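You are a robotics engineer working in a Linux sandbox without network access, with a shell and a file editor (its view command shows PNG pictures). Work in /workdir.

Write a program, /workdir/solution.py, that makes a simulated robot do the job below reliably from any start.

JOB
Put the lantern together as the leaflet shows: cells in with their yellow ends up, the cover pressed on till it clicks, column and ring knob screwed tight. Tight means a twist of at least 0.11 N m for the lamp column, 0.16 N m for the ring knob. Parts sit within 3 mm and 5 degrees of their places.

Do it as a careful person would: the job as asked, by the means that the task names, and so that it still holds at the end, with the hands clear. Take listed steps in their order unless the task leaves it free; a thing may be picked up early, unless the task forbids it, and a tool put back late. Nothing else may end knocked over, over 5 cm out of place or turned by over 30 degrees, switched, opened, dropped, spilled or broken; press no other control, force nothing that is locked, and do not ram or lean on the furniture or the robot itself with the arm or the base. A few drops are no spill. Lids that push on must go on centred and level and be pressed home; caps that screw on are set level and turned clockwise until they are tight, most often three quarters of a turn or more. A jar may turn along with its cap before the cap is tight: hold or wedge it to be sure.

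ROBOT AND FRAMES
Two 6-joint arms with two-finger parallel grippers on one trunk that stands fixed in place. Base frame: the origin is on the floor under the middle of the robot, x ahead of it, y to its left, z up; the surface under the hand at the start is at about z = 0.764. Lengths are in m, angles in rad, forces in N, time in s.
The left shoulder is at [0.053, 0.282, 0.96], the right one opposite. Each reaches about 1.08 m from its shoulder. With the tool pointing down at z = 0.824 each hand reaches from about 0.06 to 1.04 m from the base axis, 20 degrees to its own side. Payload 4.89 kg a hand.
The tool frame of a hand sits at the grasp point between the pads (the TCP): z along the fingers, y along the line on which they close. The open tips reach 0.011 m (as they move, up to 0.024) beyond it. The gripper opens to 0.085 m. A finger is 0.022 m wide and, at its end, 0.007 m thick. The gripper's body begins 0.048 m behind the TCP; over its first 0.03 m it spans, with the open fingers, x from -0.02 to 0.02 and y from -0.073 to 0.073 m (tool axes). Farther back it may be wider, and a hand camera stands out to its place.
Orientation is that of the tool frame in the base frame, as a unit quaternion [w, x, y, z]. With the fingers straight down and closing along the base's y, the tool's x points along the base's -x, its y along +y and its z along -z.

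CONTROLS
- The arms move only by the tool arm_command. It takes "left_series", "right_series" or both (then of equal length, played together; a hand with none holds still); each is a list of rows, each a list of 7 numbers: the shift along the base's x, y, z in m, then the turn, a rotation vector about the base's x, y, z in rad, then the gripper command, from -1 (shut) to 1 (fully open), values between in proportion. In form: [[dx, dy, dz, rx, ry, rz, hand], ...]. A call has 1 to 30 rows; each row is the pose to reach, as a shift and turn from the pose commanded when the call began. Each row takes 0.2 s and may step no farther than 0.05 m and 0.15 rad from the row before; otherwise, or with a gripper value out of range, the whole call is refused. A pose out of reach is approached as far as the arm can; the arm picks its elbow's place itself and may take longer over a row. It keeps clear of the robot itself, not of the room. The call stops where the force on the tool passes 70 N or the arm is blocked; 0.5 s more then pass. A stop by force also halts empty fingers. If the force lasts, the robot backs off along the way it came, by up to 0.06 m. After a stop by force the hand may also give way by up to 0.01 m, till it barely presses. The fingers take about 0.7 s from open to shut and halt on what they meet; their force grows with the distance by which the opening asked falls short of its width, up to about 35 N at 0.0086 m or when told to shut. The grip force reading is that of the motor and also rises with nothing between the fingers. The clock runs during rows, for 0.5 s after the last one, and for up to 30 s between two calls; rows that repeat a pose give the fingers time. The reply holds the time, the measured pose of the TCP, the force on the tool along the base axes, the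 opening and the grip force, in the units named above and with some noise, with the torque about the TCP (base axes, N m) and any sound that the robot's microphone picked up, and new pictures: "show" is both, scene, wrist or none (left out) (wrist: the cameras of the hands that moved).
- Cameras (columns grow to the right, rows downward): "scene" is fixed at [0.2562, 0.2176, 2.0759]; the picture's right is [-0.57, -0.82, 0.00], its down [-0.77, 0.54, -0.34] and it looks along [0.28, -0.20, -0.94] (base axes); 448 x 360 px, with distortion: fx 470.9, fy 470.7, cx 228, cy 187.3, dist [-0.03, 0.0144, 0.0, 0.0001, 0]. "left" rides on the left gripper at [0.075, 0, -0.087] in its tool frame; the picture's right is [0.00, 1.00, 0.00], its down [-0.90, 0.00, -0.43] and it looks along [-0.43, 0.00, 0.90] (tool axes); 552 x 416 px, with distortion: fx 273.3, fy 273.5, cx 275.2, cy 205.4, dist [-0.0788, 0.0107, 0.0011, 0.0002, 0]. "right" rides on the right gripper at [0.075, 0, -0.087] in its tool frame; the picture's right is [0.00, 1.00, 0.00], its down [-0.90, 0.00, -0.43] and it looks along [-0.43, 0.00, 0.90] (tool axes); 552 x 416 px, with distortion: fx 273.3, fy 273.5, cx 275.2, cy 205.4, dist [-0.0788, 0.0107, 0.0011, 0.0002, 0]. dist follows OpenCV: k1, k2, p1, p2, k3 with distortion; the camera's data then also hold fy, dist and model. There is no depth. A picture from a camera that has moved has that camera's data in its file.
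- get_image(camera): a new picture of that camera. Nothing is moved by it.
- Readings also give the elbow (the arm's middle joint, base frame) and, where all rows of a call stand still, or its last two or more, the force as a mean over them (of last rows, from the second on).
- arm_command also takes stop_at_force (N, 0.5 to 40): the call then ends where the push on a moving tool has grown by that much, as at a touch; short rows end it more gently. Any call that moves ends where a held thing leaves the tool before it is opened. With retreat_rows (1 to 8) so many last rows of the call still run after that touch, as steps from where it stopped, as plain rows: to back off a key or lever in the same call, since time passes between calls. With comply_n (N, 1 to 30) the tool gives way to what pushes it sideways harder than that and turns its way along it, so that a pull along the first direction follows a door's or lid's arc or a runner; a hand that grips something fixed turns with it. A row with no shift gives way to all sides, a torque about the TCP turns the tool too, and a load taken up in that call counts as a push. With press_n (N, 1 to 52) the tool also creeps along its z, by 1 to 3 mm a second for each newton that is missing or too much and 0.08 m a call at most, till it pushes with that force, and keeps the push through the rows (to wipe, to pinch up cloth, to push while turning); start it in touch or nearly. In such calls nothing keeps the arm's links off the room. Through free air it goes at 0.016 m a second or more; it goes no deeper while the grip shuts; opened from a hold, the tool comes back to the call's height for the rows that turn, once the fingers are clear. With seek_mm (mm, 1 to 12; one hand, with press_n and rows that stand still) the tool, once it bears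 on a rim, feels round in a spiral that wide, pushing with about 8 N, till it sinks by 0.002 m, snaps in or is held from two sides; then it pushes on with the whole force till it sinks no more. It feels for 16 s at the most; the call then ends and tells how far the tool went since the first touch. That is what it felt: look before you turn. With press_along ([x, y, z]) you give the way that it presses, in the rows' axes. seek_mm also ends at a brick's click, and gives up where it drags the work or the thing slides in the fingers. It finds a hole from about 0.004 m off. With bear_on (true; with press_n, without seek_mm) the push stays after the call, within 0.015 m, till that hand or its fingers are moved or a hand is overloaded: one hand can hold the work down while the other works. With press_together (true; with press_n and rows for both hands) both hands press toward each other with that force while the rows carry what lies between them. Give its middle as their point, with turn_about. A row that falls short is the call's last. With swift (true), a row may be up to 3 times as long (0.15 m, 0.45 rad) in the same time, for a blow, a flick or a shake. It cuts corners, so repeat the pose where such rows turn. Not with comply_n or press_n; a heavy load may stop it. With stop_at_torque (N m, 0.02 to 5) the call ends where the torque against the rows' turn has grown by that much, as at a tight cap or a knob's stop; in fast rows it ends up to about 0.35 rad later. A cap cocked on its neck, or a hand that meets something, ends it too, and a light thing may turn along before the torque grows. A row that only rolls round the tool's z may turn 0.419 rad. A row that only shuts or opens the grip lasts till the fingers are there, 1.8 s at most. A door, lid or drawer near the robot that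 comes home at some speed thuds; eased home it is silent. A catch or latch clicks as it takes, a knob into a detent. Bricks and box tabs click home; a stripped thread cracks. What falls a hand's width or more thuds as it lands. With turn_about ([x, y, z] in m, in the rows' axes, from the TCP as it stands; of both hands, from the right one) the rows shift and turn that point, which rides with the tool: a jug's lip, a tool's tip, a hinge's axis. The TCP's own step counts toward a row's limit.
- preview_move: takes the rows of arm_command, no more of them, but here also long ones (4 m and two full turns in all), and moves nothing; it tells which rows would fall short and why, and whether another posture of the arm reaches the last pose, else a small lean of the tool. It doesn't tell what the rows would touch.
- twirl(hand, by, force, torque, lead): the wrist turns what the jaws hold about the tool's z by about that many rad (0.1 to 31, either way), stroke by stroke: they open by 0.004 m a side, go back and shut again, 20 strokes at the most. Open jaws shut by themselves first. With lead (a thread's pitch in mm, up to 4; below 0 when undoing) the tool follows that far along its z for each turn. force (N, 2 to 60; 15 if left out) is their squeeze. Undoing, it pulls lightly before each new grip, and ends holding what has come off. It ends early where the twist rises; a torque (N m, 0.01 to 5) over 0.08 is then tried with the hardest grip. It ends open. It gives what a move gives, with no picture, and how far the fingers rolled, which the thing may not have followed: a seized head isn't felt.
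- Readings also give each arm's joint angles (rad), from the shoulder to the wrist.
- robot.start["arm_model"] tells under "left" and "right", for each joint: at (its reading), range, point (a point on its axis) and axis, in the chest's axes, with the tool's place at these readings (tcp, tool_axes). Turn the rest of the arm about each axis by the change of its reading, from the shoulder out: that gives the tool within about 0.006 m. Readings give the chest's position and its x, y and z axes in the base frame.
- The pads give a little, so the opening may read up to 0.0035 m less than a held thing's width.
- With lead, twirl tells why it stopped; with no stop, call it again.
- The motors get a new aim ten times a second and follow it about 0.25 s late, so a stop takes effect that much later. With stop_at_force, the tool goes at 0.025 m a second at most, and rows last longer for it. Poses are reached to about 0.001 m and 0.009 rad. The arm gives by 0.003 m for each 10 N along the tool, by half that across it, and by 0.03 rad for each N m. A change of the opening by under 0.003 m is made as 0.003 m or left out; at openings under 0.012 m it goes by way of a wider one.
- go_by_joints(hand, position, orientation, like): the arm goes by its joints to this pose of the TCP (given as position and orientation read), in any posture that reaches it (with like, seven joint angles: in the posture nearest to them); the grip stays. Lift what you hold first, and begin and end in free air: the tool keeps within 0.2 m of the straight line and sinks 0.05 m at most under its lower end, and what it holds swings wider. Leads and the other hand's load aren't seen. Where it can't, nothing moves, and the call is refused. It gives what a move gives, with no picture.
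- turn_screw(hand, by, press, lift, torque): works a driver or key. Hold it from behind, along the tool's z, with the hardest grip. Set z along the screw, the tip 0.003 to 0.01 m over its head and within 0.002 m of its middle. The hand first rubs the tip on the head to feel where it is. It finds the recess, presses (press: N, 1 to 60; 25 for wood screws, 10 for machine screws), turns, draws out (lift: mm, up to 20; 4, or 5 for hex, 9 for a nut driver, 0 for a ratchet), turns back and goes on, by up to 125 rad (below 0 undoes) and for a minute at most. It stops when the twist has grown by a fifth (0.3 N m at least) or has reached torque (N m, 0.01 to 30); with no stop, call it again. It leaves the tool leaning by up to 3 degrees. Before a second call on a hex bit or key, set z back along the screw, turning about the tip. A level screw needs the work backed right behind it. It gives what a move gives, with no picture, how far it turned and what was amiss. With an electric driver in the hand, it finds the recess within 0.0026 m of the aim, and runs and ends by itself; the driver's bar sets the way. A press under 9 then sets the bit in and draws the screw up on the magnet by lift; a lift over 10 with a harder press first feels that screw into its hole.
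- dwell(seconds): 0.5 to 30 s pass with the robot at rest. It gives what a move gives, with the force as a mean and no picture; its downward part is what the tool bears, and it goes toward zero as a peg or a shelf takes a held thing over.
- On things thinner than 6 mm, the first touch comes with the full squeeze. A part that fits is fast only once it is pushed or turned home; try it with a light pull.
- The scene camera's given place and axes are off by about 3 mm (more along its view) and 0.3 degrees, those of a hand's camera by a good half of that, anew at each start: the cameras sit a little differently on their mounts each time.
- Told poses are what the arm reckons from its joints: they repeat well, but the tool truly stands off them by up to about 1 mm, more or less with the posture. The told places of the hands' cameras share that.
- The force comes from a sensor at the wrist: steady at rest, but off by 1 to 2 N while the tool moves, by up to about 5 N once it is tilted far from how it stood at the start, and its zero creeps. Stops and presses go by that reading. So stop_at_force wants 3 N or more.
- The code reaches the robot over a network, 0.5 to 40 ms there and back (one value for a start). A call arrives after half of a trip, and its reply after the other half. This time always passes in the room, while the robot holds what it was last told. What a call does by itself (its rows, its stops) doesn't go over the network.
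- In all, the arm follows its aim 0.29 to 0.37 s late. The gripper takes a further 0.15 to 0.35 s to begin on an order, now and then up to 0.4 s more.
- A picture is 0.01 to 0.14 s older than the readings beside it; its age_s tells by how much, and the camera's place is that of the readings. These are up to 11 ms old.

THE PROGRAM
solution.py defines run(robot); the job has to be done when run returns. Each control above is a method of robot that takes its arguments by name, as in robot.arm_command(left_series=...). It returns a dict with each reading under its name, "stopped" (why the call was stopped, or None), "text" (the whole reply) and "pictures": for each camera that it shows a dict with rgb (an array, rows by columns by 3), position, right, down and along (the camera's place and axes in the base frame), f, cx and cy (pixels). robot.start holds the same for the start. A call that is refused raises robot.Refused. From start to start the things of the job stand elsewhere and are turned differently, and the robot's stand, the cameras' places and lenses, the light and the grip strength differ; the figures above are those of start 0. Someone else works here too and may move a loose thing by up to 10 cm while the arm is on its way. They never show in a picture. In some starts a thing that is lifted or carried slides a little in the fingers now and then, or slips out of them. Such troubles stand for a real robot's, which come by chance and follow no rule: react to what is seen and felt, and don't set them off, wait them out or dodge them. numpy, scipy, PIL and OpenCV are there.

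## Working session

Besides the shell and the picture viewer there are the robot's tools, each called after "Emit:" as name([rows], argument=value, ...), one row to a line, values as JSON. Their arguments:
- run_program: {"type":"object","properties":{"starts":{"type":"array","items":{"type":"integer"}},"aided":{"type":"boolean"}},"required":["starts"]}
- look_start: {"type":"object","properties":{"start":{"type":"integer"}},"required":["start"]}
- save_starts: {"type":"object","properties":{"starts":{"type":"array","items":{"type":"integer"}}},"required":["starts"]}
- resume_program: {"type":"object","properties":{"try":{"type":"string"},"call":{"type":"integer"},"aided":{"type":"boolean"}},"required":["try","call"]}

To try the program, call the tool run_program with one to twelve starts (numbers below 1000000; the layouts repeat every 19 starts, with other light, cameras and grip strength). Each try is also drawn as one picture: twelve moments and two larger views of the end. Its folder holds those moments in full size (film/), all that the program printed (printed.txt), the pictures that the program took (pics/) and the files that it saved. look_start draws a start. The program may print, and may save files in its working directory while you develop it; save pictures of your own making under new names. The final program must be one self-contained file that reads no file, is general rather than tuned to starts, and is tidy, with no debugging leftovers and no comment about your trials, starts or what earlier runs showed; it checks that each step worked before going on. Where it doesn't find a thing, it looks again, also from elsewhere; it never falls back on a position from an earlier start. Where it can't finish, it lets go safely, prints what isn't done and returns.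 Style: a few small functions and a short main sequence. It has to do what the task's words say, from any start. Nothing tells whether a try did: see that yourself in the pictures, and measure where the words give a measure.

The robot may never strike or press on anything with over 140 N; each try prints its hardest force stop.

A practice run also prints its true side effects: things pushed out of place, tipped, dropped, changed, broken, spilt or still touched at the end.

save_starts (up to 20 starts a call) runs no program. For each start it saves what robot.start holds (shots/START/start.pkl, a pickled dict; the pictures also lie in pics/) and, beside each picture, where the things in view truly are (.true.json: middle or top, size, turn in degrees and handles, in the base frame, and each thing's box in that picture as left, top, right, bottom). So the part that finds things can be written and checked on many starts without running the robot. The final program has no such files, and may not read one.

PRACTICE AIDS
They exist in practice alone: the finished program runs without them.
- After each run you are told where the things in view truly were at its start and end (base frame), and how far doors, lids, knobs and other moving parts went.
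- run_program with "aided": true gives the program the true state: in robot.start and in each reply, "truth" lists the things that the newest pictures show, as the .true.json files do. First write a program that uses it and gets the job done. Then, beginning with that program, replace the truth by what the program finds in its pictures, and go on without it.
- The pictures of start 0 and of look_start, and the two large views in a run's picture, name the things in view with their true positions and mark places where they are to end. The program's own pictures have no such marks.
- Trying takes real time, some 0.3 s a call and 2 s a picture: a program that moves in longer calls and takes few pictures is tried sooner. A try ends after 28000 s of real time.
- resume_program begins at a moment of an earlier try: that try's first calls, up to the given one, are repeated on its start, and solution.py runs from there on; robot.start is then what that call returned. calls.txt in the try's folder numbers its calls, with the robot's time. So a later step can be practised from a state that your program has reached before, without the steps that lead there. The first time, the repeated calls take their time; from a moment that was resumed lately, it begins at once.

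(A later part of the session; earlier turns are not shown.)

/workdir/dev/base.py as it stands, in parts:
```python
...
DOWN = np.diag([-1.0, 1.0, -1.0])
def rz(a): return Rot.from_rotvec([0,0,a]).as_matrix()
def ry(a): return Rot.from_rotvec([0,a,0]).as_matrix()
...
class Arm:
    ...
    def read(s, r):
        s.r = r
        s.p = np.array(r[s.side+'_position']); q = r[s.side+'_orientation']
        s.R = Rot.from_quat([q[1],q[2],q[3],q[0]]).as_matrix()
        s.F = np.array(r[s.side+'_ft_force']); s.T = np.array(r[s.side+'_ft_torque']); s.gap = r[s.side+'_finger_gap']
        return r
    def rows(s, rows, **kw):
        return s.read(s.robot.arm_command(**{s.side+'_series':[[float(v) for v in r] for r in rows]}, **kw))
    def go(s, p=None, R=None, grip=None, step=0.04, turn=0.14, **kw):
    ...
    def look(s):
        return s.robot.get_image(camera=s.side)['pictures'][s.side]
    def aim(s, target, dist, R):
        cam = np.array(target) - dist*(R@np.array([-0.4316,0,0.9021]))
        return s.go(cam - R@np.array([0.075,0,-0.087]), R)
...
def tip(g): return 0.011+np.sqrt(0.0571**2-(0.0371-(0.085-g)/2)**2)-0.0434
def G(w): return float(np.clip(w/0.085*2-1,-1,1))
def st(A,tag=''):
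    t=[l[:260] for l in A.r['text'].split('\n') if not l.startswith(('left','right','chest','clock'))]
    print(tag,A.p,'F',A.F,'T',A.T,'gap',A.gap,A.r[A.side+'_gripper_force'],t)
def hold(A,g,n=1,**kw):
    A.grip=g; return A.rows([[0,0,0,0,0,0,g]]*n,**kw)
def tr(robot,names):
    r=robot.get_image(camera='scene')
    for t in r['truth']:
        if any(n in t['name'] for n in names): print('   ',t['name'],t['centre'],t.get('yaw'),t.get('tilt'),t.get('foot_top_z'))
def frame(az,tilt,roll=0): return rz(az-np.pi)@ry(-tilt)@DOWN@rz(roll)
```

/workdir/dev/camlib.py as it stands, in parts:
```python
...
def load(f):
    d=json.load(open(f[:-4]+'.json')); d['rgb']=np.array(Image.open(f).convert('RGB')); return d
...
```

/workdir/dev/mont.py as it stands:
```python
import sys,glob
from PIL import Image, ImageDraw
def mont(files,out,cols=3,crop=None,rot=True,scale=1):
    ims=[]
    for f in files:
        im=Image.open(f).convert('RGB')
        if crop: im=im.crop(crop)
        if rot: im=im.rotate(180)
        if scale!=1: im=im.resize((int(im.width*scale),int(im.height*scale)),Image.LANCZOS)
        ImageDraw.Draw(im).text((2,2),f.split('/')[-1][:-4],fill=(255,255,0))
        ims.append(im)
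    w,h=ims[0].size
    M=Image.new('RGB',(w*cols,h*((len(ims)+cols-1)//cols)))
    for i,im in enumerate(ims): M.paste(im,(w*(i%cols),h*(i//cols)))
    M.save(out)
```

View /workdir/tmp/a.png

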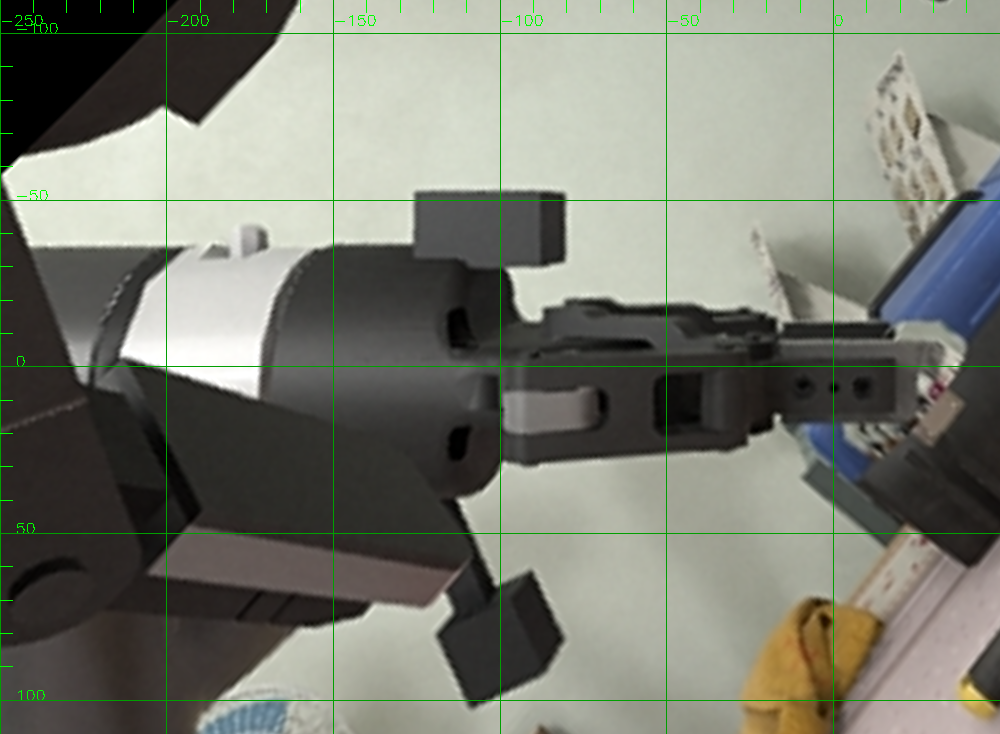

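```bash
cd /workdir; cat >> dev/base.py <<'E'
def brace(L,b,az,t=1.0):
    F=frame(az,t); u=np.array([np.cos(az),np.sin(az),0])
    p=np.array([b[0],b[1],0.849])-F@[0.011,0,tip(0.064)]
    L.go(p+u*0.12+[0,0,0.1],F,grip=G(0.064)); L.go(p+u*0.08+[0,0,0.008]); L.go(p+[0,0,0.008])
    L.go(p-[0,0,0.01],stop_at_force=4); st(L,'touch')
    hold(L,G(0.064),3,press_n=15,press_along=[0,0,-1],bear_on=True); st(L,'bear')
def yaws(robot,names=('column','cover')):
    T=robot.get_image(camera='left')['truth']
    return [t['yaw'] for n in names for t in T if n in t['name']]
def creep(robot,R,d,n,lim,names=('column','cover')):
    for i in range(n):
        R.rows([[0,0,0,0,0,d,-1]]*4); y=yaws(robot,names)
        print('  ',round(np.degrees(Rot.from_matrix(R.R@DOWN).as_rotvec()[2]),1),R.T[2],[l for l in R.r['text'].split('\n') if 'heard' in l], y, (y[0]-y[1])%360)
        if abs(R.T[2])>lim: break
E
cat dev/base.py - > solution.py <<'E'
def run(robot):
    L, R = Arm(robot,'left'), Arm(robot,'right')
    brace(L,[0.736,-0.03],2.1); L.look()
    print(yaws(robot))
    R.read(robot.twirl(hand='right',by=12,force=15,torque=0.2,lead=1.25)); st(R,'twirl'); print(yaws(robot))
    R.go(R=DOWN,grip=G(0.036)); hold(R,-1); st(R); print(yaws(robot))
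    creep(robot,R,-0.03,12,0.22)
    hold(R,G(0.036)); st(R); print(yaws(robot)); R.read(robot.dwell(seconds=5)); print(yaws(robot)); hold(R,-1); print(yaws(robot))
    creep(robot,R,0.03,10,1)
    R.rows([[0,0,0,0,0,-0.03*i,-1] for i in range(1,31)],stop_at_torque=0.2); st(R); print(yaws(robot))
    hold(R,-1,3); st(R); print(yaws(robot))
    hold(R,G(0.036)); print(yaws(robot))
E
```

```text
(no output)
```

Emit:
resume_program(try="005_start4", call=81, aided=true)

```text
start 4: the program ran to its end; ended at 310 s after 48 calls; force stops 0; side effects: ln cover is still touched; picture: runs/009_start4/film.png
truly, at the start (base frame, m): rechargeable cell middle [0.643, -0.108, 0.804], turned -17.0 degrees; rechargeable cell middle [0.613, -0.063, 0.804], turned 81.0 degrees; rechargeable cell middle [0.607, 0.027, 0.804], turned -74.0 degrees; reflector cone middle [0.722, -0.156, 0.781], turned 13.0 degrees; lantern globe middle [0.781, -0.268, 0.819], turned 46.0 degrees; lantern hood middle [0.593, -0.27, 0.785], turned -109.0 degrees; battery cover middle [0.842, 0.199, 0.802], turned -158.0 degrees; lamp column middle [0.813, -0.17, 0.829], turned -90.0 degrees; ring knob middle [0.858, -0.112, 0.786], turned 73.0 degrees; rubber mallet middle [0.76, -0.5, 0.793], turned 6.0 degrees; lantern base middle [0.733, -0.03, 0.796], turned -90.0 degrees; right tool box catch middle [0.738, -0.677, 0.896], turned to 0.0 degrees (shut 0.0, open 100.0); lantern parts board middle [0.743, -0.03, 0.776], turned -90.0 degrees
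truly, at the end (base frame, m): reflector cone middle [0.722, -0.156, 0.781], turned 13.0 degrees; lantern globe middle [0.781, -0.268, 0.819], turned 46.0 degrees; lantern hood middle [0.593, -0.27, 0.785], turned -109.0 degrees; battery cover middle [0.738, -0.032, 0.843], turned -77.0 degrees; lamp column middle [0.738, -0.032, 0.918], turned -16.0 degrees; ring knob middle [0.857, -0.115, 0.786], turned 73.0 degrees; lantern base middle [0.738, -0.032, 0.796], turned -9.0 degrees; lantern parts board middle [0.743, -0.03, 0.776], turned -90.0 degrees; lantern leaflet middle [1.028, 0.015, 0.897], turned -89.0 degrees
truly, parts that move: right tool box catch turns from 0 (shut) to 100 (open) degrees: 0 at the start, 0 to 0 on the way, 0 at the end
touch [ 0.732  -0.0219  0.8683] F [ 2.9  3.2 -0.8] T [-0.4   0.05 -0.52] gap 0.0646 0.1 ["stopped in row 1 (left hand): the force on the tool changed by as much as was asked; the commanded pose now lies on the row's line, as far along as the tool got"]
bear [ 0.732  -0.0218  0.8678] F [ 1.5  2.2 17.7] T [-0.58  0.05 -0.35] gap 0.0653 2.3 []
[-4.0, -77.0]
twirl [ 0.7375 -0.0318  0.9459] F [0.2 0.2 0. ] T [-0.01  0.05  0.01] gap 0.0352 0.1 ['fingers rolled: 0.14', 'strokes: 2', 'stopped: the twist at the wrist rose to the torque asked for']
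[-21.0, -78.0]
 [ 0.7375 -0.0321  0.9466] F [ 0.2 -1.4  0.8] T [ 0.03  0.02 -0.01] gap 0.024 37.2 []
[-21.0, -78.0]
   -1.3 0.2 [] [-22.0, -78.0] 56.0
   -2.5 0.36 [] [-22.0, -78.0] 56.0
 [ 0.7373 -0.0324  0.9458] F [-0.6  0.4  0.1] T [-0.05 -0.07  0.  ] gap 0.0365 0.2 []
[-22.0, -78.0]
[-22.0, -78.0]
[-22.0, -78.0]
   -1.9 -0.17 [] [-20.0, -77.0] 57.0
   -0.2 -0.21 [] [-18.0, -77.0] 59.0
   1.5 -0.2 [] [-17.0, -77.0] 60.0
   3.2 -0.19 [] [-15.0, -77.0] 62.0
   5.0 -0.19 [] [-13.0, -77.0] 64.0
   6.7 -0.17 [] [-12.0, -77.0] 65.0
   8.5 -0.16 [] [-10.0, -77.0] 67.0
   10.0 -0.14 [] [-8.0, -77.0] 69.0
   11.8 -0.14 [] [-7.0, -77.0] 70.0
   13.7 -0.02 [] [-5.0, -77.0] 72.0
 [ 0.7371 -0.0324  0.9462] F [-0.3  0.1 -0.1] T [ 0.04 -0.16 -0.17] gap 0.024 38.2 ['stopped in row 8 (right hand): the torque grew by the amount asked; the commanded pose is now the measured one']
[-16.0, -78.0]
 [ 0.7371 -0.0324  0.9462] F [-0.5 -0.1 -0.2] T [ 0.01 -0.17 -0.15] gap 0.024 37.3 []
[-16.0, -77.0]
[-16.0, -77.0]
```

```bash
cd /workdir; cut -c1-230 runs/009_start4/printed.txt | head -24
```

```text
touch [ 0.732  -0.0219  0.8683] F [ 2.9  3.2 -0.8] T [-0.4   0.05 -0.52] gap 0.0646 0.1 ["stopped in row 1 (left hand): the force on the tool changed by as much as was asked; the commanded pose now lies on the row's line, as far a
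bear [ 0.732  -0.0218  0.8678] F [ 1.5  2.2 17.7] T [-0.58  0.05 -0.35] gap 0.0653 2.3 []
[-4.0, -77.0]
twirl [ 0.7375 -0.0318  0.9459] F [0.2 0.2 0. ] T [-0.01  0.05  0.01] gap 0.0352 0.1 ['fingers rolled: 0.14', 'strokes: 2', 'stopped: the twist at the wrist rose to the torque asked for']
[-21.0, -78.0]
 [ 0.7375 -0.0321  0.9466] F [ 0.2 -1.4  0.8] T [ 0.03  0.02 -0.01] gap 0.024 37.2 []
[-21.0, -78.0]
   -1.3 0.2 [] [-22.0, -78.0] 56.0
   -2.5 0.36 [] [-22.0, -78.0] 56.0
 [ 0.7373 -0.0324  0.9458] F [-0.6  0.4  0.1] T [-0.05 -0.07  0.  ] gap 0.0365 0.2 []
[-22.0, -78.0]
[-22.0, -78.0]
[-22.0, -78.0]
   -1.9 -0.17 [] [-20.0, -77.0] 57.0
   -0.2 -0.21 [] [-18.0, -77.0] 59.0
   1.5 -0.2 [] [-17.0, -77.0] 60.0
   3.2 -0.19 [] [-15.0, -77.0] 62.0
   5.0 -0.19 [] [-13.0, -77.0] 64.0
   6.7 -0.17 [] [-12.0, -77.0] 65.0
   8.5 -0.16 [] [-10.0, -77.0] 67.0
   10.0 -0.14 [] [-8.0, -77.0] 69.0
   11.8 -0.14 [] [-7.0, -77.0] 70.0
   13.7 -0.02 [] [-5.0, -77.0] 72.0
 [ 0.7371 -0.0324  0.9462] F [-0.3  0.1 -0.1] T [ 0.04 -0.16 -0.17] gap 0.024 38.2 ['stopped in row 8 (right hand): the torque grew by the amount asked; the commanded pose is now the measured one']
```

```bash
cd /workdir; tail -2 runs/008_start4/calls.txt; cat dev/base.py - > solution.py <<'E'
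def run(robot):
    L, R = Arm(robot,'left'), Arm(robot,'right')
    up=np.array([0,0,1.0])
    c=np.array([0.857,-0.115,0.786]); yaw=np.radians(73-90)
    a=np.array([np.cos(yaw),np.sin(yaw),0])
    R.grip=1
    R.go(R.p+[0,-0.12,0.03]); F=frame(np.pi,0,0); F=rz(yaw)@DOWN
    g=c-a*0.012
    R.go(g+up*0.2,F,grip=G(0.045)); R.go(g+up*0.06); R.look()
    R.go(g+up*(tip(0.028)-0.008)); hold(R,-1); st(R,'knob'); R.go(g+up*0.25); R.look()
    s=np.array([0.66,-0.22,0.786]); yaw=-2.3; a=np.array([np.cos(yaw),np.sin(yaw),0]); F=rz(yaw)@DOWN
    R.go(s+up*0.25,F); R.go(s+up*0.03); R.go(s,stop_at_force=4); st(R,'set'); hold(R,G(0.045)); R.go(s+up*0.1)
    tr(robot,['knob'])
    for az in (np.pi,np.pi+0.9,np.pi-0.9):
        R.aim(s+a*0.01,0.14,frame(az,0.0)); R.look()
    R.go(R.p+up*0.05)
    F=frame(yaw,0.8); 
    foot=s-a*0.0105
    p=foot+a*0.0155-up*0.006-F@[0.011,0,tip(0.028)]
    R.go(p-F[:,2]*0.06,F,grip=G(0.045)); R.go(p); hold(R,-1); st(R,'knob2'); R.look()
    R.go(p+up*0.1); R.look(); tr(robot,['knob'])
    Q=Rot.from_rotvec(np.cross(a,up)*np.pi/2).as_matrix()
    F2=Q@F
    R.go(p+up*0.1,Q@F); st(R); print(R.r['text']); R.look()
    q=np.array([s[0],s[1],0.772])+Q@(p-foot)
    R.go(q+up*0.015); R.go(q-up*0.005,stop_at_force=4); st(R,'stand'); print(R.p-q); R.look(); hold(R,G(0.045)); R.go(R.p-F2[:,2]*0.06); R.look(); tr(robot,['knob'])
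    R.go(R.p+up*0.05,DOWN)
E
```

```text
151 350.8 s get_image
152 350.9 s get_image
```

Emit:
resume_program(try="008_start4", call=152, aided=true)

```text
start 4: the program ran to its end; ended at 399 s after 38 calls; force stops 0; side effects: none; picture: runs/010_start4/film.png
truly, at the start (base frame, m): rechargeable cell middle [0.643, -0.108, 0.804], turned -17.0 degrees; rechargeable cell middle [0.613, -0.063, 0.804], turned 81.0 degrees; rechargeable cell middle [0.607, 0.027, 0.804], turned -74.0 degrees; reflector cone middle [0.722, -0.156, 0.781], turned 13.0 degrees; lantern globe middle [0.781, -0.268, 0.819], turned 46.0 degrees; lantern hood middle [0.593, -0.27, 0.785], turned -109.0 degrees; battery cover middle [0.842, 0.199, 0.802], turned -158.0 degrees; lamp column middle [0.813, -0.17, 0.829], turned -90.0 degrees; ring knob middle [0.858, -0.112, 0.786], turned 73.0 degrees; rubber mallet middle [0.76, -0.5, 0.793], turned 6.0 degrees; lantern base middle [0.733, -0.03, 0.796], turned -90.0 degrees; right tool box catch middle [0.738, -0.677, 0.896], turned to 0.0 degrees (shut 0.0, open 100.0); lantern parts board middle [0.743, -0.03, 0.776], turned -90.0 degrees
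truly, at the end (base frame, m): reflector cone middle [0.734, -0.022, 0.87], turned 13.0 degrees; lantern globe middle [0.734, -0.021, 0.897], turned 47.0 degrees; lantern hood middle [0.733, -0.021, 0.951], turned -97.0 degrees; battery cover middle [0.734, -0.022, 0.843], turned -77.0 degrees; lamp column middle [0.734, -0.022, 0.918], turned -13.0 degrees; ring knob middle [0.66, -0.22, 0.794], turned -29.0 degrees; lantern base middle [0.734, -0.022, 0.796], turned -9.0 degrees; lantern parts board middle [0.743, -0.03, 0.776], turned -90.0 degrees; rubber mallet middle [0.76, -0.5, 0.793], turned 6.0 degrees; lantern leaflet middle [1.028, 0.015, 0.897], turned -89.0 degrees
truly, parts that move: right tool box catch turns from 0 (shut) to 100 (open) degrees: 0 at the start, 0 to 0 on the way, 0 at the end; spray bottle trigger turns from 0 (shut) to 20 (open) degrees: -0 at the start, -0 to -0 on the way, -0 at the end; left tool box catch turns from 0 (shut) to 100 (open) degrees: 0 at the start, 0 to 0 on the way, 0 at the end
knob [ 0.8454 -0.1124  0.8015] F [0.  0.2 0.2] T [-0.01  0.    0.01] gap 0.0275 37.7 []
set [ 0.6603 -0.2198  0.8011] F [ 0.8 -0.1  1.6] T [0.05 0.1  0.01] gap 0.0275 37.6 ["stopped in row 1 (right hand): the force on the tool changed by as much as was asked; the commanded pose now lies on the row's line, as far along as the tool got"]
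    ring knob [0.651, -0.228, 0.786] -42.0 90 [0.769, 0.803]
knob2 [ 0.6503 -0.2306  0.8043] F [ 0.7 -0.8  2.6] T [0.02 0.23 0.16] gap 0.0275 37.5 []
    ring knob [0.652, -0.229, 0.886] -43.0 90 [0.869, 0.904]
 [ 0.6506 -0.2311  0.9051] F [ 0.4  0.2 -0.6] T [-0.09  0.07 -0.04] gap 0.0275 37.9 []
clock: 391.0
left_position: [0.7128, 0.1775, 1.1319]
left_orientation: [0.337, 0.619, 0.622, -0.34]
left_ft_force: [2.4, 1.9, -0.3]
left_ft_torque: [-0.17, 0.16, -0.24]
left_finger_gap: 0.0851
left_gripper_force: 0.0
left_joint angles: [-0.147, 0.379, 0.0, 1.368, 1.522, 0.59, -1.834]
left_elbow: [0.2169, 0.4361, 1.3548]
right_position: [0.6506, -0.2311, 0.9051]
right_orientation: [-0.343, -0.38, 0.845, -0.154]
right_ft_force: [0.4, 0.2, -0.6]
right_ft_torque: [-0.09, 0.07, -0.04]
right_finger_gap: 0.0275
right_gripper_force: 37.9
right_joint angles: [0.246, 0.803, 0.0, 1.065, 1.19, 1.974, -0.456]
right_elbow: [0.3549, -0.3391, 1.2551]
right joints allow a turn about the tool's z of: [3.491, -2.618]
chest position: [0.0, -0.0, 0.96]
chest axes: [[1.0, 0.0001, 0.0], [-0.0001, 1.0, 0.0], [0.0, 0.0, 1.0]]
stand [ 0.6722 -0.2059  0.7975] F [-0.2 -0.4  0.3] T [-0.07  0.    0.01] gap 0.0275 37.5 ['the right wrist leant on something, up to 4 N', "stopped in row 1 (right hand): the force on the tool changed by as much as was asked; the commanded pose now lies on the row's line, as far along as the tool got"]
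[-0.00022323  0.00019575  0.00041233]
    ring knob [0.66, -0.22, 0.794] -29.0 0 [0.772, 0.817]
```

```bash
cd /workdir; python3 -c "
import sys; sys.path.insert(0,'dev')
from mont import *
f=[x for x in sorted(glob.glob('runs/010_start4/pics/*right.png')) if '000_' not in x][-10:]
mont([f[i] for i in (1,2,3,4,6,7,8,9)],'tmp/a.png',4,crop=(186,120,366,300),scale=1.7)
"; tail -1 runs/010_start4/calls.txt
```

```text
190 398.8 s arm_command
```

View /workdir/tmp/a.png

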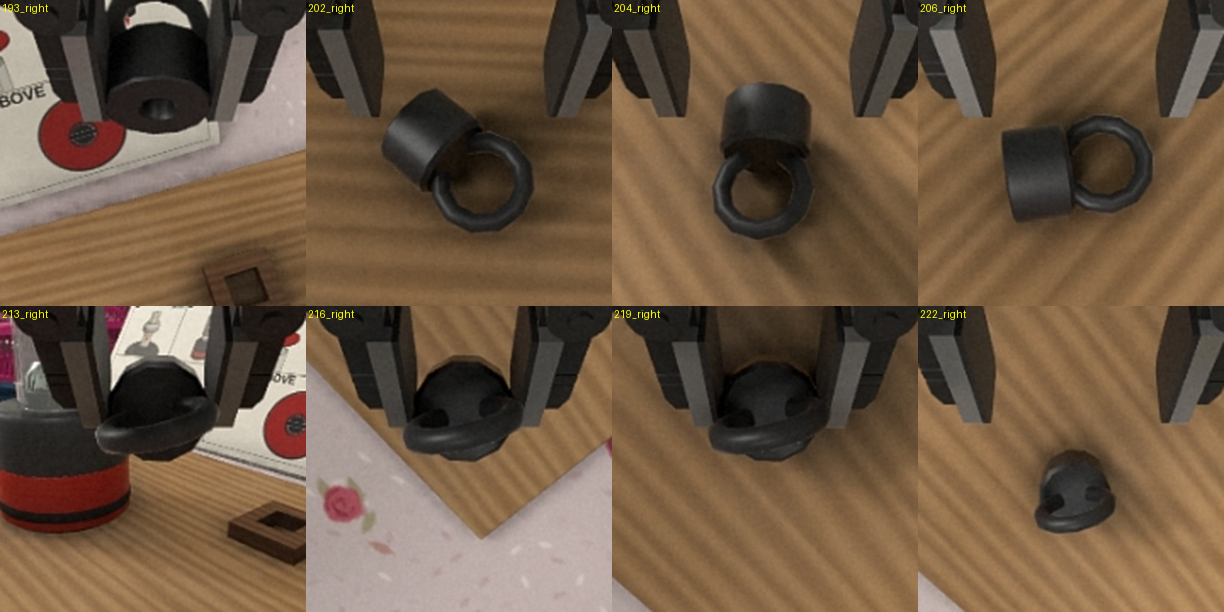

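```bash
cd /workdir; cat dev/base.py - > solution.py <<'E'
def run(robot):
    L, R = Arm(robot,'left'), Arm(robot,'right')
    up=np.array([0,0,1.0]); N=('knob','cover')
    c=np.array([0.66,-0.22,0.772]); b=np.array([0.734,-0.022,0.0])
    F=rz(np.radians(-29))@DOWN
    R.go(c+up*0.12,F,grip=G(0.045)); R.go(c+up*(tip(0.028)+0.004)); hold(R,-1); st(R,'knob')
    R.go(c+up*0.25); R.look()
    L.go([0.6,0.25,1.05]); brace(L,b,2.1,1.05); L.look(); tr(robot,['cover','globe','hood','column'])
    R.go(b+up*1.03); R.go(b+up*1.012); R.look(); L.look()
    R.go(b+up*0.98,stop_at_force=4); st(R,'touch'); tr(robot,['cover','knob'])
    for i in range(3):
        R.read(robot.twirl(hand='right',by=12,force=15,torque=0.22,lead=1.25)); st(R,'twirl'); tr(robot,['cover','knob','hood','column'])
        if 'rose' in R.r['text']: break
    R.go(R=rz(1.2)@DOWN,grip=G(0.044)); hold(R,-1); st(R); R.look()
    for i in range(24):
        R.rows([[0,0,0,0,0,-0.03,-1]]*4)
        T=robot.get_image(camera='right')['truth']
        print(R.T[2],[l for l in R.r['text'].split('\n') if 'heard' in l],[t['yaw'] for n in ('knob','column','cover') for t in T if n in t['name']])
        if R.T[2]>0.9: break
E
```

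```text
(no output)
```

Emit:
resume_program(try="010_start4", call=190, aided=true)

```text
start 4: the program ran to its end; ended at 551 s after 74 calls; force stops 0; side effects: ln cover is still touched; ln nut is still touched; picture: runs/011_start4/film.png
truly, at the start (base frame, m): rechargeable cell middle [0.643, -0.108, 0.804], turned -17.0 degrees; rechargeable cell middle [0.613, -0.063, 0.804], turned 81.0 degrees; rechargeable cell middle [0.607, 0.027, 0.804], turned -74.0 degrees; reflector cone middle [0.722, -0.156, 0.781], turned 13.0 degrees; lantern globe middle [0.781, -0.268, 0.819], turned 46.0 degrees; lantern hood middle [0.593, -0.27, 0.785], turned -109.0 degrees; battery cover middle [0.842, 0.199, 0.802], turned -158.0 degrees; lamp column middle [0.813, -0.17, 0.829], turned -90.0 degrees; ring knob middle [0.858, -0.112, 0.786], turned 73.0 degrees; rubber mallet middle [0.76, -0.5, 0.793], turned 6.0 degrees; lantern base middle [0.733, -0.03, 0.796], turned -90.0 degrees; right tool box catch middle [0.738, -0.677, 0.896], turned to 0.0 degrees (shut 0.0, open 100.0); lantern parts board middle [0.743, -0.03, 0.776], turned -90.0 degrees
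truly, at the end (base frame, m): reflector cone middle [0.734, -0.021, 0.87], turned 12.0 degrees; lantern globe middle [0.734, -0.021, 0.897], turned 46.0 degrees; lantern hood middle [0.734, -0.021, 0.951], turned -102.0 degrees; battery cover middle [0.734, -0.022, 0.843], turned -77.0 degrees; lamp column middle [0.734, -0.022, 0.919], turned -13.0 degrees; ring knob middle [0.734, -0.022, 0.986], turned -129.0 degrees; lantern base middle [0.734, -0.022, 0.796], turned -9.0 degrees; lantern parts board middle [0.743, -0.03, 0.776], turned -90.0 degrees; lantern leaflet middle [1.028, 0.015, 0.897], turned -89.0 degrees
truly, parts that move: right tool box catch turns from 0 (shut) to 100 (open) degrees: 0 at the start, 0 to 0 on the way, 0 at the end
w 1 (left hand): the force on the tool changed by as much as was asked; the commanded pose now lies on the row's line, as far along as the tool got"]
bear [ 0.7291 -0.0126  0.8675] F [ 3.2  1.8 17.7] T [-0.62  0.04 -0.39] gap 0.0643 1.6 []
    lantern globe [0.734, -0.021, 0.897] 47.0 0 [0.849, 0.944]
    lantern hood [0.733, -0.021, 0.951] -98.0 0 [0.938, 0.964]
    battery cover [0.734, -0.022, 0.843] -77.0 0 [0.812, 0.873]
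    lamp column [0.734, -0.022, 0.918] -12.0 0 [0.861, 0.975]
touch [ 0.7341 -0.0215  0.9957] F [-2.5  0.2  1.3] T [-0.03 -0.04 -0.01] gap 0.0275 38.0 ["stopped in row 1 (right hand): the force on the tool changed by as much as was asked; the commanded pose now lies on the row's line, as far along as the tool got"]
    battery cover [0.734, -0.022, 0.843] -77.0 0 [0.812, 0.873]
    ring knob [0.734, -0.022, 0.99] -30.0 0 [0.968, 1.012]
twirl [ 0.7337 -0.0215  0.9945] F [0.8 0.3 0.9] T [-0.04  0.11  0.01] gap 0.0413 0.1 ['fingers rolled: 12.008', 'strokes: 6']
    lantern hood [0.734, -0.021, 0.951] -98.0 0 [0.938, 0.964]
    battery cover [0.734, -0.022, 0.843] -77.0 0 [0.812, 0.873]
    lamp column [0.734, -0.022, 0.918] -12.0 0 [0.861, 0.975]
    ring knob [0.734, -0.022, 0.988] 3.0 0 [0.965, 1.01]
twirl [ 0.7339 -0.0216  0.9936] F [0.4 0.6 0.8] T [-0.1   0.06 -0.01] gap 0.0406 0.1 ['fingers rolled: 7.208', 'strokes: 5', 'stopped: the twist at the wrist rose to the torque asked for']
    lantern hood [0.733, -0.021, 0.951] -98.0 0 [0.938, 0.964]
    battery cover [0.734, -0.022, 0.843] -77.0 0 [0.812, 0.873]
    lamp column [0.734, -0.022, 0.918] -12.0 0 [0.861, 0.975]
    ring knob [0.734, -0.022, 0.986] -89.0 0 [0.964, 1.009]
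 [ 0.734  -0.0215  0.9937] F [0.2 0.6 2.2] T [-0.06 -0.18 -0.01] gap 0.0282 37.2 []
0.18 [] [-90.0, -13.0, -77.0]
0.17 [] [-92.0, -13.0, -77.0]
0.15 [] [-94.0, -13.0, -77.0]
0.17 [] [-95.0, -13.0, -77.0]
0.13 [] [-97.0, -13.0, -77.0]
0.17 [] [-99.0, -13.0, -77.0]
0.18 [] [-100.0, -13.0, -77.0]
0.18 [] [-102.0, -13.0, -77.0]
0.18 [] [-104.0, -13.0, -77.0]
0.19 [] [-106.0, -13.0, -77.0]
0.18 [] [-107.0, -13.0, -77.0]
0.21 [] [-109.0, -13.0, -77.0]
0.19 [] [-111.0, -13.0, -77.0]
0.18 [] [-112.0, -13.0, -77.0]
0.19 [] [-114.0, -13.0, -77.0]
0.2 [] [-116.0, -13.0, -77.0]
0.18 [] [-117.0, -13.0, -77.0]
0.22 [] [-119.0, -13.0, -77.0]
0.2 [] [-121.0, -13.0, -77.0]
0.21 [] [-122.0, -13.0, -77.0]
0.21 [] [-124.0, -13.0, -77.0]
0.23 [] [-126.0, -13.0, -77.0]
0.22 [] [-127.0, -13.0, -77.0]
0.25 [] [-129.0, -13.0, -77.0]
```

```bash
cd /workdir; tail -1 runs/011_start4/calls.txt; cat dev/base.py - > solution.py <<'E'
def run(robot):
    L, R = Arm(robot,'left'), Arm(robot,'right')
    R.grip=-1; out=[]
    for i in range(30):
        R.rows([[0,0,0,0,0,-0.015*k,-1] for k in range(1,7)])
        t=R.T[2]; h=[l for l in R.r['text'].split('\n') if 'heard' in l]
        R.read(robot.dwell(seconds=0.5))
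        T=robot.get_image(camera='right')['truth']
        print(t,R.T[2],h,[t['yaw'] for n in ('knob','column','cover') for t in T if n in t['name']])
        if h: break
    print(R.r['text'][:900])
E
```

```text
264 551.3 s get_image
```

Emit:
resume_program(try="011_start4", call=264, aided=true)

```text
start 4: the program ran to its end; ended at 638 s after 90 calls; force stops 0; side effects: ln cover is still touched; ln globe is still touched; ln nut is still touched; picture: runs/012_start4/film.png
truly, at the start (base frame, m): rechargeable cell middle [0.643, -0.108, 0.804], turned -17.0 degrees; rechargeable cell middle [0.613, -0.063, 0.804], turned 81.0 degrees; rechargeable cell middle [0.607, 0.027, 0.804], turned -74.0 degrees; reflector cone middle [0.722, -0.156, 0.781], turned 13.0 degrees; lantern globe middle [0.781, -0.268, 0.819], turned 46.0 degrees; lantern hood middle [0.593, -0.27, 0.785], turned -109.0 degrees; battery cover middle [0.842, 0.199, 0.802], turned -158.0 degrees; lamp column middle [0.813, -0.17, 0.829], turned -90.0 degrees; ring knob middle [0.858, -0.112, 0.786], turned 73.0 degrees; rubber mallet middle [0.76, -0.5, 0.793], turned 6.0 degrees; lantern base middle [0.733, -0.03, 0.796], turned -90.0 degrees; right tool box catch middle [0.738, -0.677, 0.896], turned to 0.0 degrees (shut 0.0, open 100.0); lantern parts board middle [0.743, -0.03, 0.776], turned -90.0 degrees
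truly, at the end (base frame, m): reflector cone middle [0.735, -0.019, 0.87], turned -23.0 degrees; lantern globe middle [0.735, -0.019, 0.897], turned 11.0 degrees; lantern hood middle [0.735, -0.019, 0.951], turned -146.0 degrees; battery cover middle [0.734, -0.02, 0.843], turned -113.0 degrees; lamp column middle [0.734, -0.02, 0.919], turned -53.0 degrees; ring knob middle [0.734, -0.02, 0.986], turned 113.0 degrees; lantern base middle [0.734, -0.019, 0.796], turned -44.0 degrees; lantern parts board middle [0.743, -0.03, 0.776], turned -90.0 degrees; lantern leaflet middle [1.028, 0.015, 0.897], turned -89.0 degrees
truly, parts that move: right tool box catch turns from 0 (shut) to 100 (open) degrees: 0 at the start, 0 to 0 on the way, 0 at the end
0.34 0.22 [] [-134.0, -13.0, -77.0]
0.35 0.22 [] [-139.0, -13.0, -78.0]
0.3 0.19 [] [-141.0, -13.0, -78.0]
0.23 0.15 [] [-141.0, -13.0, -77.0]
0.29 0.19 [] [-142.0, -13.0, -77.0]
0.35 0.24 [] [-145.0, -13.0, -78.0]
0.36 0.23 [] [-149.0, -13.0, -78.0]
0.38 0.25 [] [-152.0, -13.0, -78.0]
0.4 0.28 [] [-156.0, -13.0, -78.0]
0.42 0.27 [] [-161.0, -14.0, -78.0]
0.44 0.28 [] [-166.0, -14.0, -78.0]
0.44 0.26 [] [-171.0, -14.0, -78.0]
0.47 0.31 [] [-176.0, -14.0, -78.0]
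0.5 0.32 [] [179.0, -14.0, -78.0]
0.38 0.26 [] [178.0, -14.0, -78.0]
0.39 0.28 [] [177.0, -14.0, -78.0]
0.5 0.32 [] [176.0, -14.0, -78.0]
0.47 0.32 [] [173.0, -14.0, -79.0]
0.55 0.34 [] [168.0, -14.0, -79.0]
0.51 0.34 [] [163.0, -15.0, -79.0]
0.61 0.41 [] [158.0, -15.0, -79.0]
0.6 0.39 [] [152.0, -16.0, -80.0]
0.62 0.47 [] [147.0, -19.0, -83.0]
0.55 0.42 [] [142.0, -24.0, -87.0]
0.39 0.33 [] [137.0, -29.0, -92.0]
0.69 0.53 [] [132.0, -34.0, -96.0]
0.62 0.5 [] [127.0, -39.0, -101.0]
0.67 0.53 [] [123.0, -43.0, -104.0]
0.67 0.54 [] [118.0, -48.0, -109.0]
0.65 0.53 [] [113.0, -53.0, -113.0]
clock: 638.1
left_position: [0.7293, -0.0138, 0.8677]
left_orientation: [0.44, 0.437, 0.743, -0.251]
left_ft_force: [6.9, -1.2, 15.1]
left_mean force: [7.02, -0.92, 14.78]
left_still pressing with: 15
left_ft_torque: [-0.51, -0.21, -0.9]
left_finger_gap: 0.0611
left_gripper_force: 1.8
left_joint angles: [0.199, 0.862, 0.0, 1.698, 3.428, 0.855, -0.52]
left_elbow: [0.3749, 0.349, 1.2369]
right_position: [0.7335, -0.0206, 0.9933]
right_orientation: [-0.002, 0.893, 0.449, 0.002]
right_ft_force: [0.2, 4.5, 2.8]
right_mean force: [0.25, 4.29, 2.54]
right_ft_torque: [-0.1, 0.01, 0.53]
right_finger_gap: 0.0275
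right_gripper_force: 37.8
right_joint angles: [0.361, 0.723, 0.0, 0.96, 1.686, 1.567, 2.573]
right_elbow: [0.3209, -0.314, 1.2791]
chest position: [-0.0004, -0.0, 0.96]
chest axes: [[1.0, 0.0, 0.0004], [0.0, 1.0, 0.0], [-0.0004, 0.0, 1.0]]
```

```bash
cd /workdir
cat dev/base.py - > solution.py <<'E'
def run(robot):
    L, R = Arm(robot,'left'), Arm(robot,'right')
    data=[]; things={}
    def snap(A,tag):
        r=robot.get_image(camera=A.side); data.append((tag,A.side,r['pictures'][A.side],r['truth'],A.p,A.R,A.gap))
        for t in r['truth']: things[(t['name'],round(t['centre'][0],2),round(t['centre'][1],2))]=t
    for x,yl,yr in ((0.53,0.33,-0.08),(0.77,0.33,-0.08),(0.77,0.12,-0.29),(0.53,0.12,-0.29)):
        if yr>-0.1: L.go([x,yl,1.06],DOWN); R.go([x,yr,1.06],DOWN)
        else: R.go([x,yr,1.06],DOWN); L.go([x,yl,1.06],DOWN)
        snap(L,'survey'); snap(R,'survey')
    L.go([0.45,0.42,1.08]); R.go([0.45,-0.4,1.08])
    parts=[t for t in things.values() if any(n in t['name'] for n in ('cell','cone','globe','hood','cover','column','knob','lantern base'))]
    b=np.array([t for t in parts if 'base' in t['name']][0]['centre'])
    for A,sg in ((L,1),(R,-1)):
        for yaw,tilt,d in ((0,0,0.23),(1.3,0,0.23),(-1.3,0,0.23),(0,0.45,0.25)):
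            A.aim(b+[0,0,0.02],d,frame(np.pi+yaw+sg*-0.3,tilt)); snap(A,'calib')
        for t in parts:
            c=np.array(t['centre'])
            if (c[1]>0)!=(sg>0) or 'base' in t['name']: continue
            az=np.arctan2(sg*0.42-c[1],0.06-c[0])%(2*np.pi); far=np.hypot(c[0]-0.06,c[1]-sg*0.42)>0.85
            for da in (-0.6,0.6):
                A.aim([c[0],c[1],max(c[2],0.795)],0.23,rz(az-np.pi)@ry(-0.25*far)@rz(da)@DOWN); snap(A,t['name'])
        A.go(A.p+[-0.05,0,0.1]); A.go([0.45,sg*0.42,1.08],DOWN)
    pickle.dump((data,list(things.values())),open('data.pkl','wb'))
    print([t for t in things.values() if 'leaflet' in t['name']])
E
```

```text
(no output)
```

Emit:
run_program(starts=[0,2,13], aided=true)

```text
start 0: the program ran to its end; ended at 100 s after 74 calls; force stops 0; side effects: none; picture: runs/013_start0/film.png
truly, at the start (base frame, m): rechargeable cell middle [0.655, 0.222, 0.804], turned -17.0 degrees; rechargeable cell middle [0.492, -0.015, 0.773], turned 89.0 degrees; rechargeable cell middle [0.476, 0.144, 0.773], turned 89.0 degrees; reflector cone middle [0.601, -0.188, 0.781], turned 16.0 degrees; lantern globe middle [0.77, -0.302, 0.819], turned -84.0 degrees; lantern hood middle [0.586, -0.284, 0.785], turned -77.0 degrees; battery cover middle [0.782, 0.173, 0.802], turned -64.0 degrees; lamp column middle [0.763, -0.17, 0.829], turned -90.0 degrees; ring knob middle [0.818, -0.199, 0.786], turned -32.0 degrees; lantern base middle [0.683, -0.03, 0.796], turned -90.0 degrees; lantern parts board middle [0.693, -0.03, 0.776], turned -90.0 degrees; rubber mallet middle [0.71, -0.5, 0.793], turned 6.0 degrees
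truly, at the end (base frame, m): rechargeable cell middle [0.655, 0.222, 0.804], turned -17.0 degrees; rechargeable cell middle [0.492, -0.015, 0.773], turned 89.0 degrees; rechargeable cell middle [0.476, 0.144, 0.773], turned 89.0 degrees; reflector cone middle [0.601, -0.188, 0.781], turned 16.0 degrees; lantern globe middle [0.77, -0.302, 0.819], turned -84.0 degrees; lantern hood middle [0.586, -0.284, 0.785], turned -77.0 degrees; battery cover middle [0.782, 0.173, 0.802], turned -64.0 degrees; lamp column middle [0.763, -0.17, 0.829], turned -90.0 degrees; ring knob middle [0.818, -0.199, 0.786], turned -32.0 degrees; right tool box catch middle [0.688, -0.677, 0.896], turned to 0.0 degrees (shut 0.0, open 100.0)
truly, parts that move: left tool box catch turns from 0 (shut) to 100 (open) degrees: 0 at the start, 0 to 0 on the way, 0 at the end; right tool box catch turns from 0 (shut) to 100 (open) degrees: 0 at the start, 0 to 0 on the way, 0 at the end
[{'name': 'lantern leaflet', 'centre': [0.977, -0.083, 0.897], 'size': [0.42, 0.193, 0.265], 'yaw': -89.0, 'tilt': 0, 'foot_top_z': [0.764, 1.029]}]

start 2: the program ran to its end; ended at 99 s after 74 calls; force stops 0; side effects: none; picture: runs/013_start2/film.png
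truly, at the start (base frame, m): rechargeable cell middle [0.901, 0.256, 0.804], turned 84.0 degrees; rechargeable cell middle [0.658, -0.078, 0.804], turned -49.0 degrees; rechargeable cell middle [0.668, 0.139, 0.804], turned -5.0 degrees; reflector cone middle [0.629, -0.299, 0.781], turned -104.0 degrees; lantern globe middle [0.862, -0.346, 0.817], turned -141.0 degrees; lantern hood middle [0.737, -0.341, 0.784], turned -101.0 degrees; battery cover middle [0.91, -0.059, 0.802], turned -170.0 degrees; lamp column middle [0.863, -0.17, 0.829], turned -90.0 degrees; ring knob middle [0.905, 0.087, 0.786], turned -142.0 degrees; lantern base middle [0.783, -0.03, 0.796], turned -90.0 degrees; lantern parts board middle [0.793, -0.03, 0.776], turned -90.0 degrees
truly, at the end (base frame, m): rechargeable cell middle [0.901, 0.256, 0.804], turned 84.0 degrees; rechargeable cell middle [0.658, -0.078, 0.804], turned -49.0 degrees; rechargeable cell middle [0.668, 0.139, 0.804], turned -5.0 degrees; reflector cone middle [0.629, -0.299, 0.781], turned -104.0 degrees; lantern globe middle [0.862, -0.346, 0.817], turned -141.0 degrees; lantern hood middle [0.737, -0.341, 0.784], turned -101.0 degrees; battery cover middle [0.91, -0.059, 0.802], turned -170.0 degrees; lamp column middle [0.863, -0.17, 0.829], turned -90.0 degrees; ring knob middle [0.905, 0.087, 0.786], turned -142.0 degrees
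[{'name': 'lantern leaflet', 'centre': [1.086, -0.009, 0.897], 'size': [0.42, 0.193, 0.265], 'yaw': -91.0, 'tilt': 0, 'foot_top_z': [0.764, 1.029]}]

start 13: the program ran to its end; ended at 99 s after 74 calls; force stops 0; side effects: none; picture: runs/013_start13/film.png
truly, at the start (base frame, m): rechargeable cell middle [0.646, 0.217, 0.804], turned 169.0 degrees; rechargeable cell middle [0.641, 0.022, 0.804], turned -26.0 degrees; rechargeable cell middle [0.686, 0.101, 0.804], turned 38.0 degrees; reflector cone middle [0.635, -0.257, 0.781], turned -2.0 degrees; lantern globe middle [0.973, -0.307, 0.817], turned 90.0 degrees; lantern hood middle [0.707, -0.36, 0.785], turned 69.0 degrees; battery cover middle [0.897, 0.122, 0.802], turned 45.0 degrees; lamp column middle [0.863, -0.22, 0.829], turned -90.0 degrees; ring knob middle [0.781, -0.258, 0.786], turned -169.0 degrees; lantern base middle [0.783, -0.08, 0.796], turned -90.0 degrees; lantern parts board middle [0.793, -0.08, 0.776], turned -90.0 degrees
truly, at the end (base frame, m): rechargeable cell middle [0.646, 0.217, 0.804], turned 169.0 degrees; rechargeable cell middle [0.641, 0.022, 0.804], turned -26.0 degrees; rechargeable cell middle [0.686, 0.101, 0.804], turned 38.0 degrees; reflector cone middle [0.635, -0.257, 0.781], turned -2.0 degrees; lantern globe middle [0.973, -0.307, 0.817], turned 90.0 degrees; lantern hood middle [0.707, -0.36, 0.785], turned 69.0 degrees; battery cover middle [0.897, 0.122, 0.802], turned 45.0 degrees; lamp column middle [0.863, -0.22, 0.829], turned -90.0 degrees; ring knob middle [0.781, -0.258, 0.786], turned -169.0 degrees
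truly, parts that move: spray bottle trigger turns from 0 (shut) to 20 (open) degrees: -0 at the start, -0 to -0 on the way, -0 at the end; right tool box catch turns from 0 (shut) to 100 (open) degrees: 0 at the start, 0 to 0 on the way, 0 at the end
[{'name': 'lantern leaflet', 'centre': [1.085, -0.033, 0.897], 'size': [0.42, 0.193, 0.265], 'yaw': -88.0, 'tilt': 0, 'foot_top_z': [0.764, 1.029]}]
```

```bash
cd /workdir; ls runs/*/data.pkl; du -sh runs; df -h . | tail -1
```

```text
runs/013_start0/data.pkl
runs/013_start13/data.pkl
runs/013_start2/data.pkl
212M	runs
/dev/vda        252G  1.6G   80G   2% /
```

```bash
cd /workdir; python3 - <<'E'
import pickle,numpy as np
from PIL import Image
d,T=pickle.load(open('runs/013_start2/data.pkl','rb'))
ims=[x[2]['rgb'][::-1,::-1] for x in d if x[0]=='survey']
Image.fromarray(np.vstack([np.hstack([ims[2],ims[3],ims[5]]),np.hstack([ims[6],ims[1],ims[7]])])).save('tmp/a.png')
E
```

```text
(no output)
```

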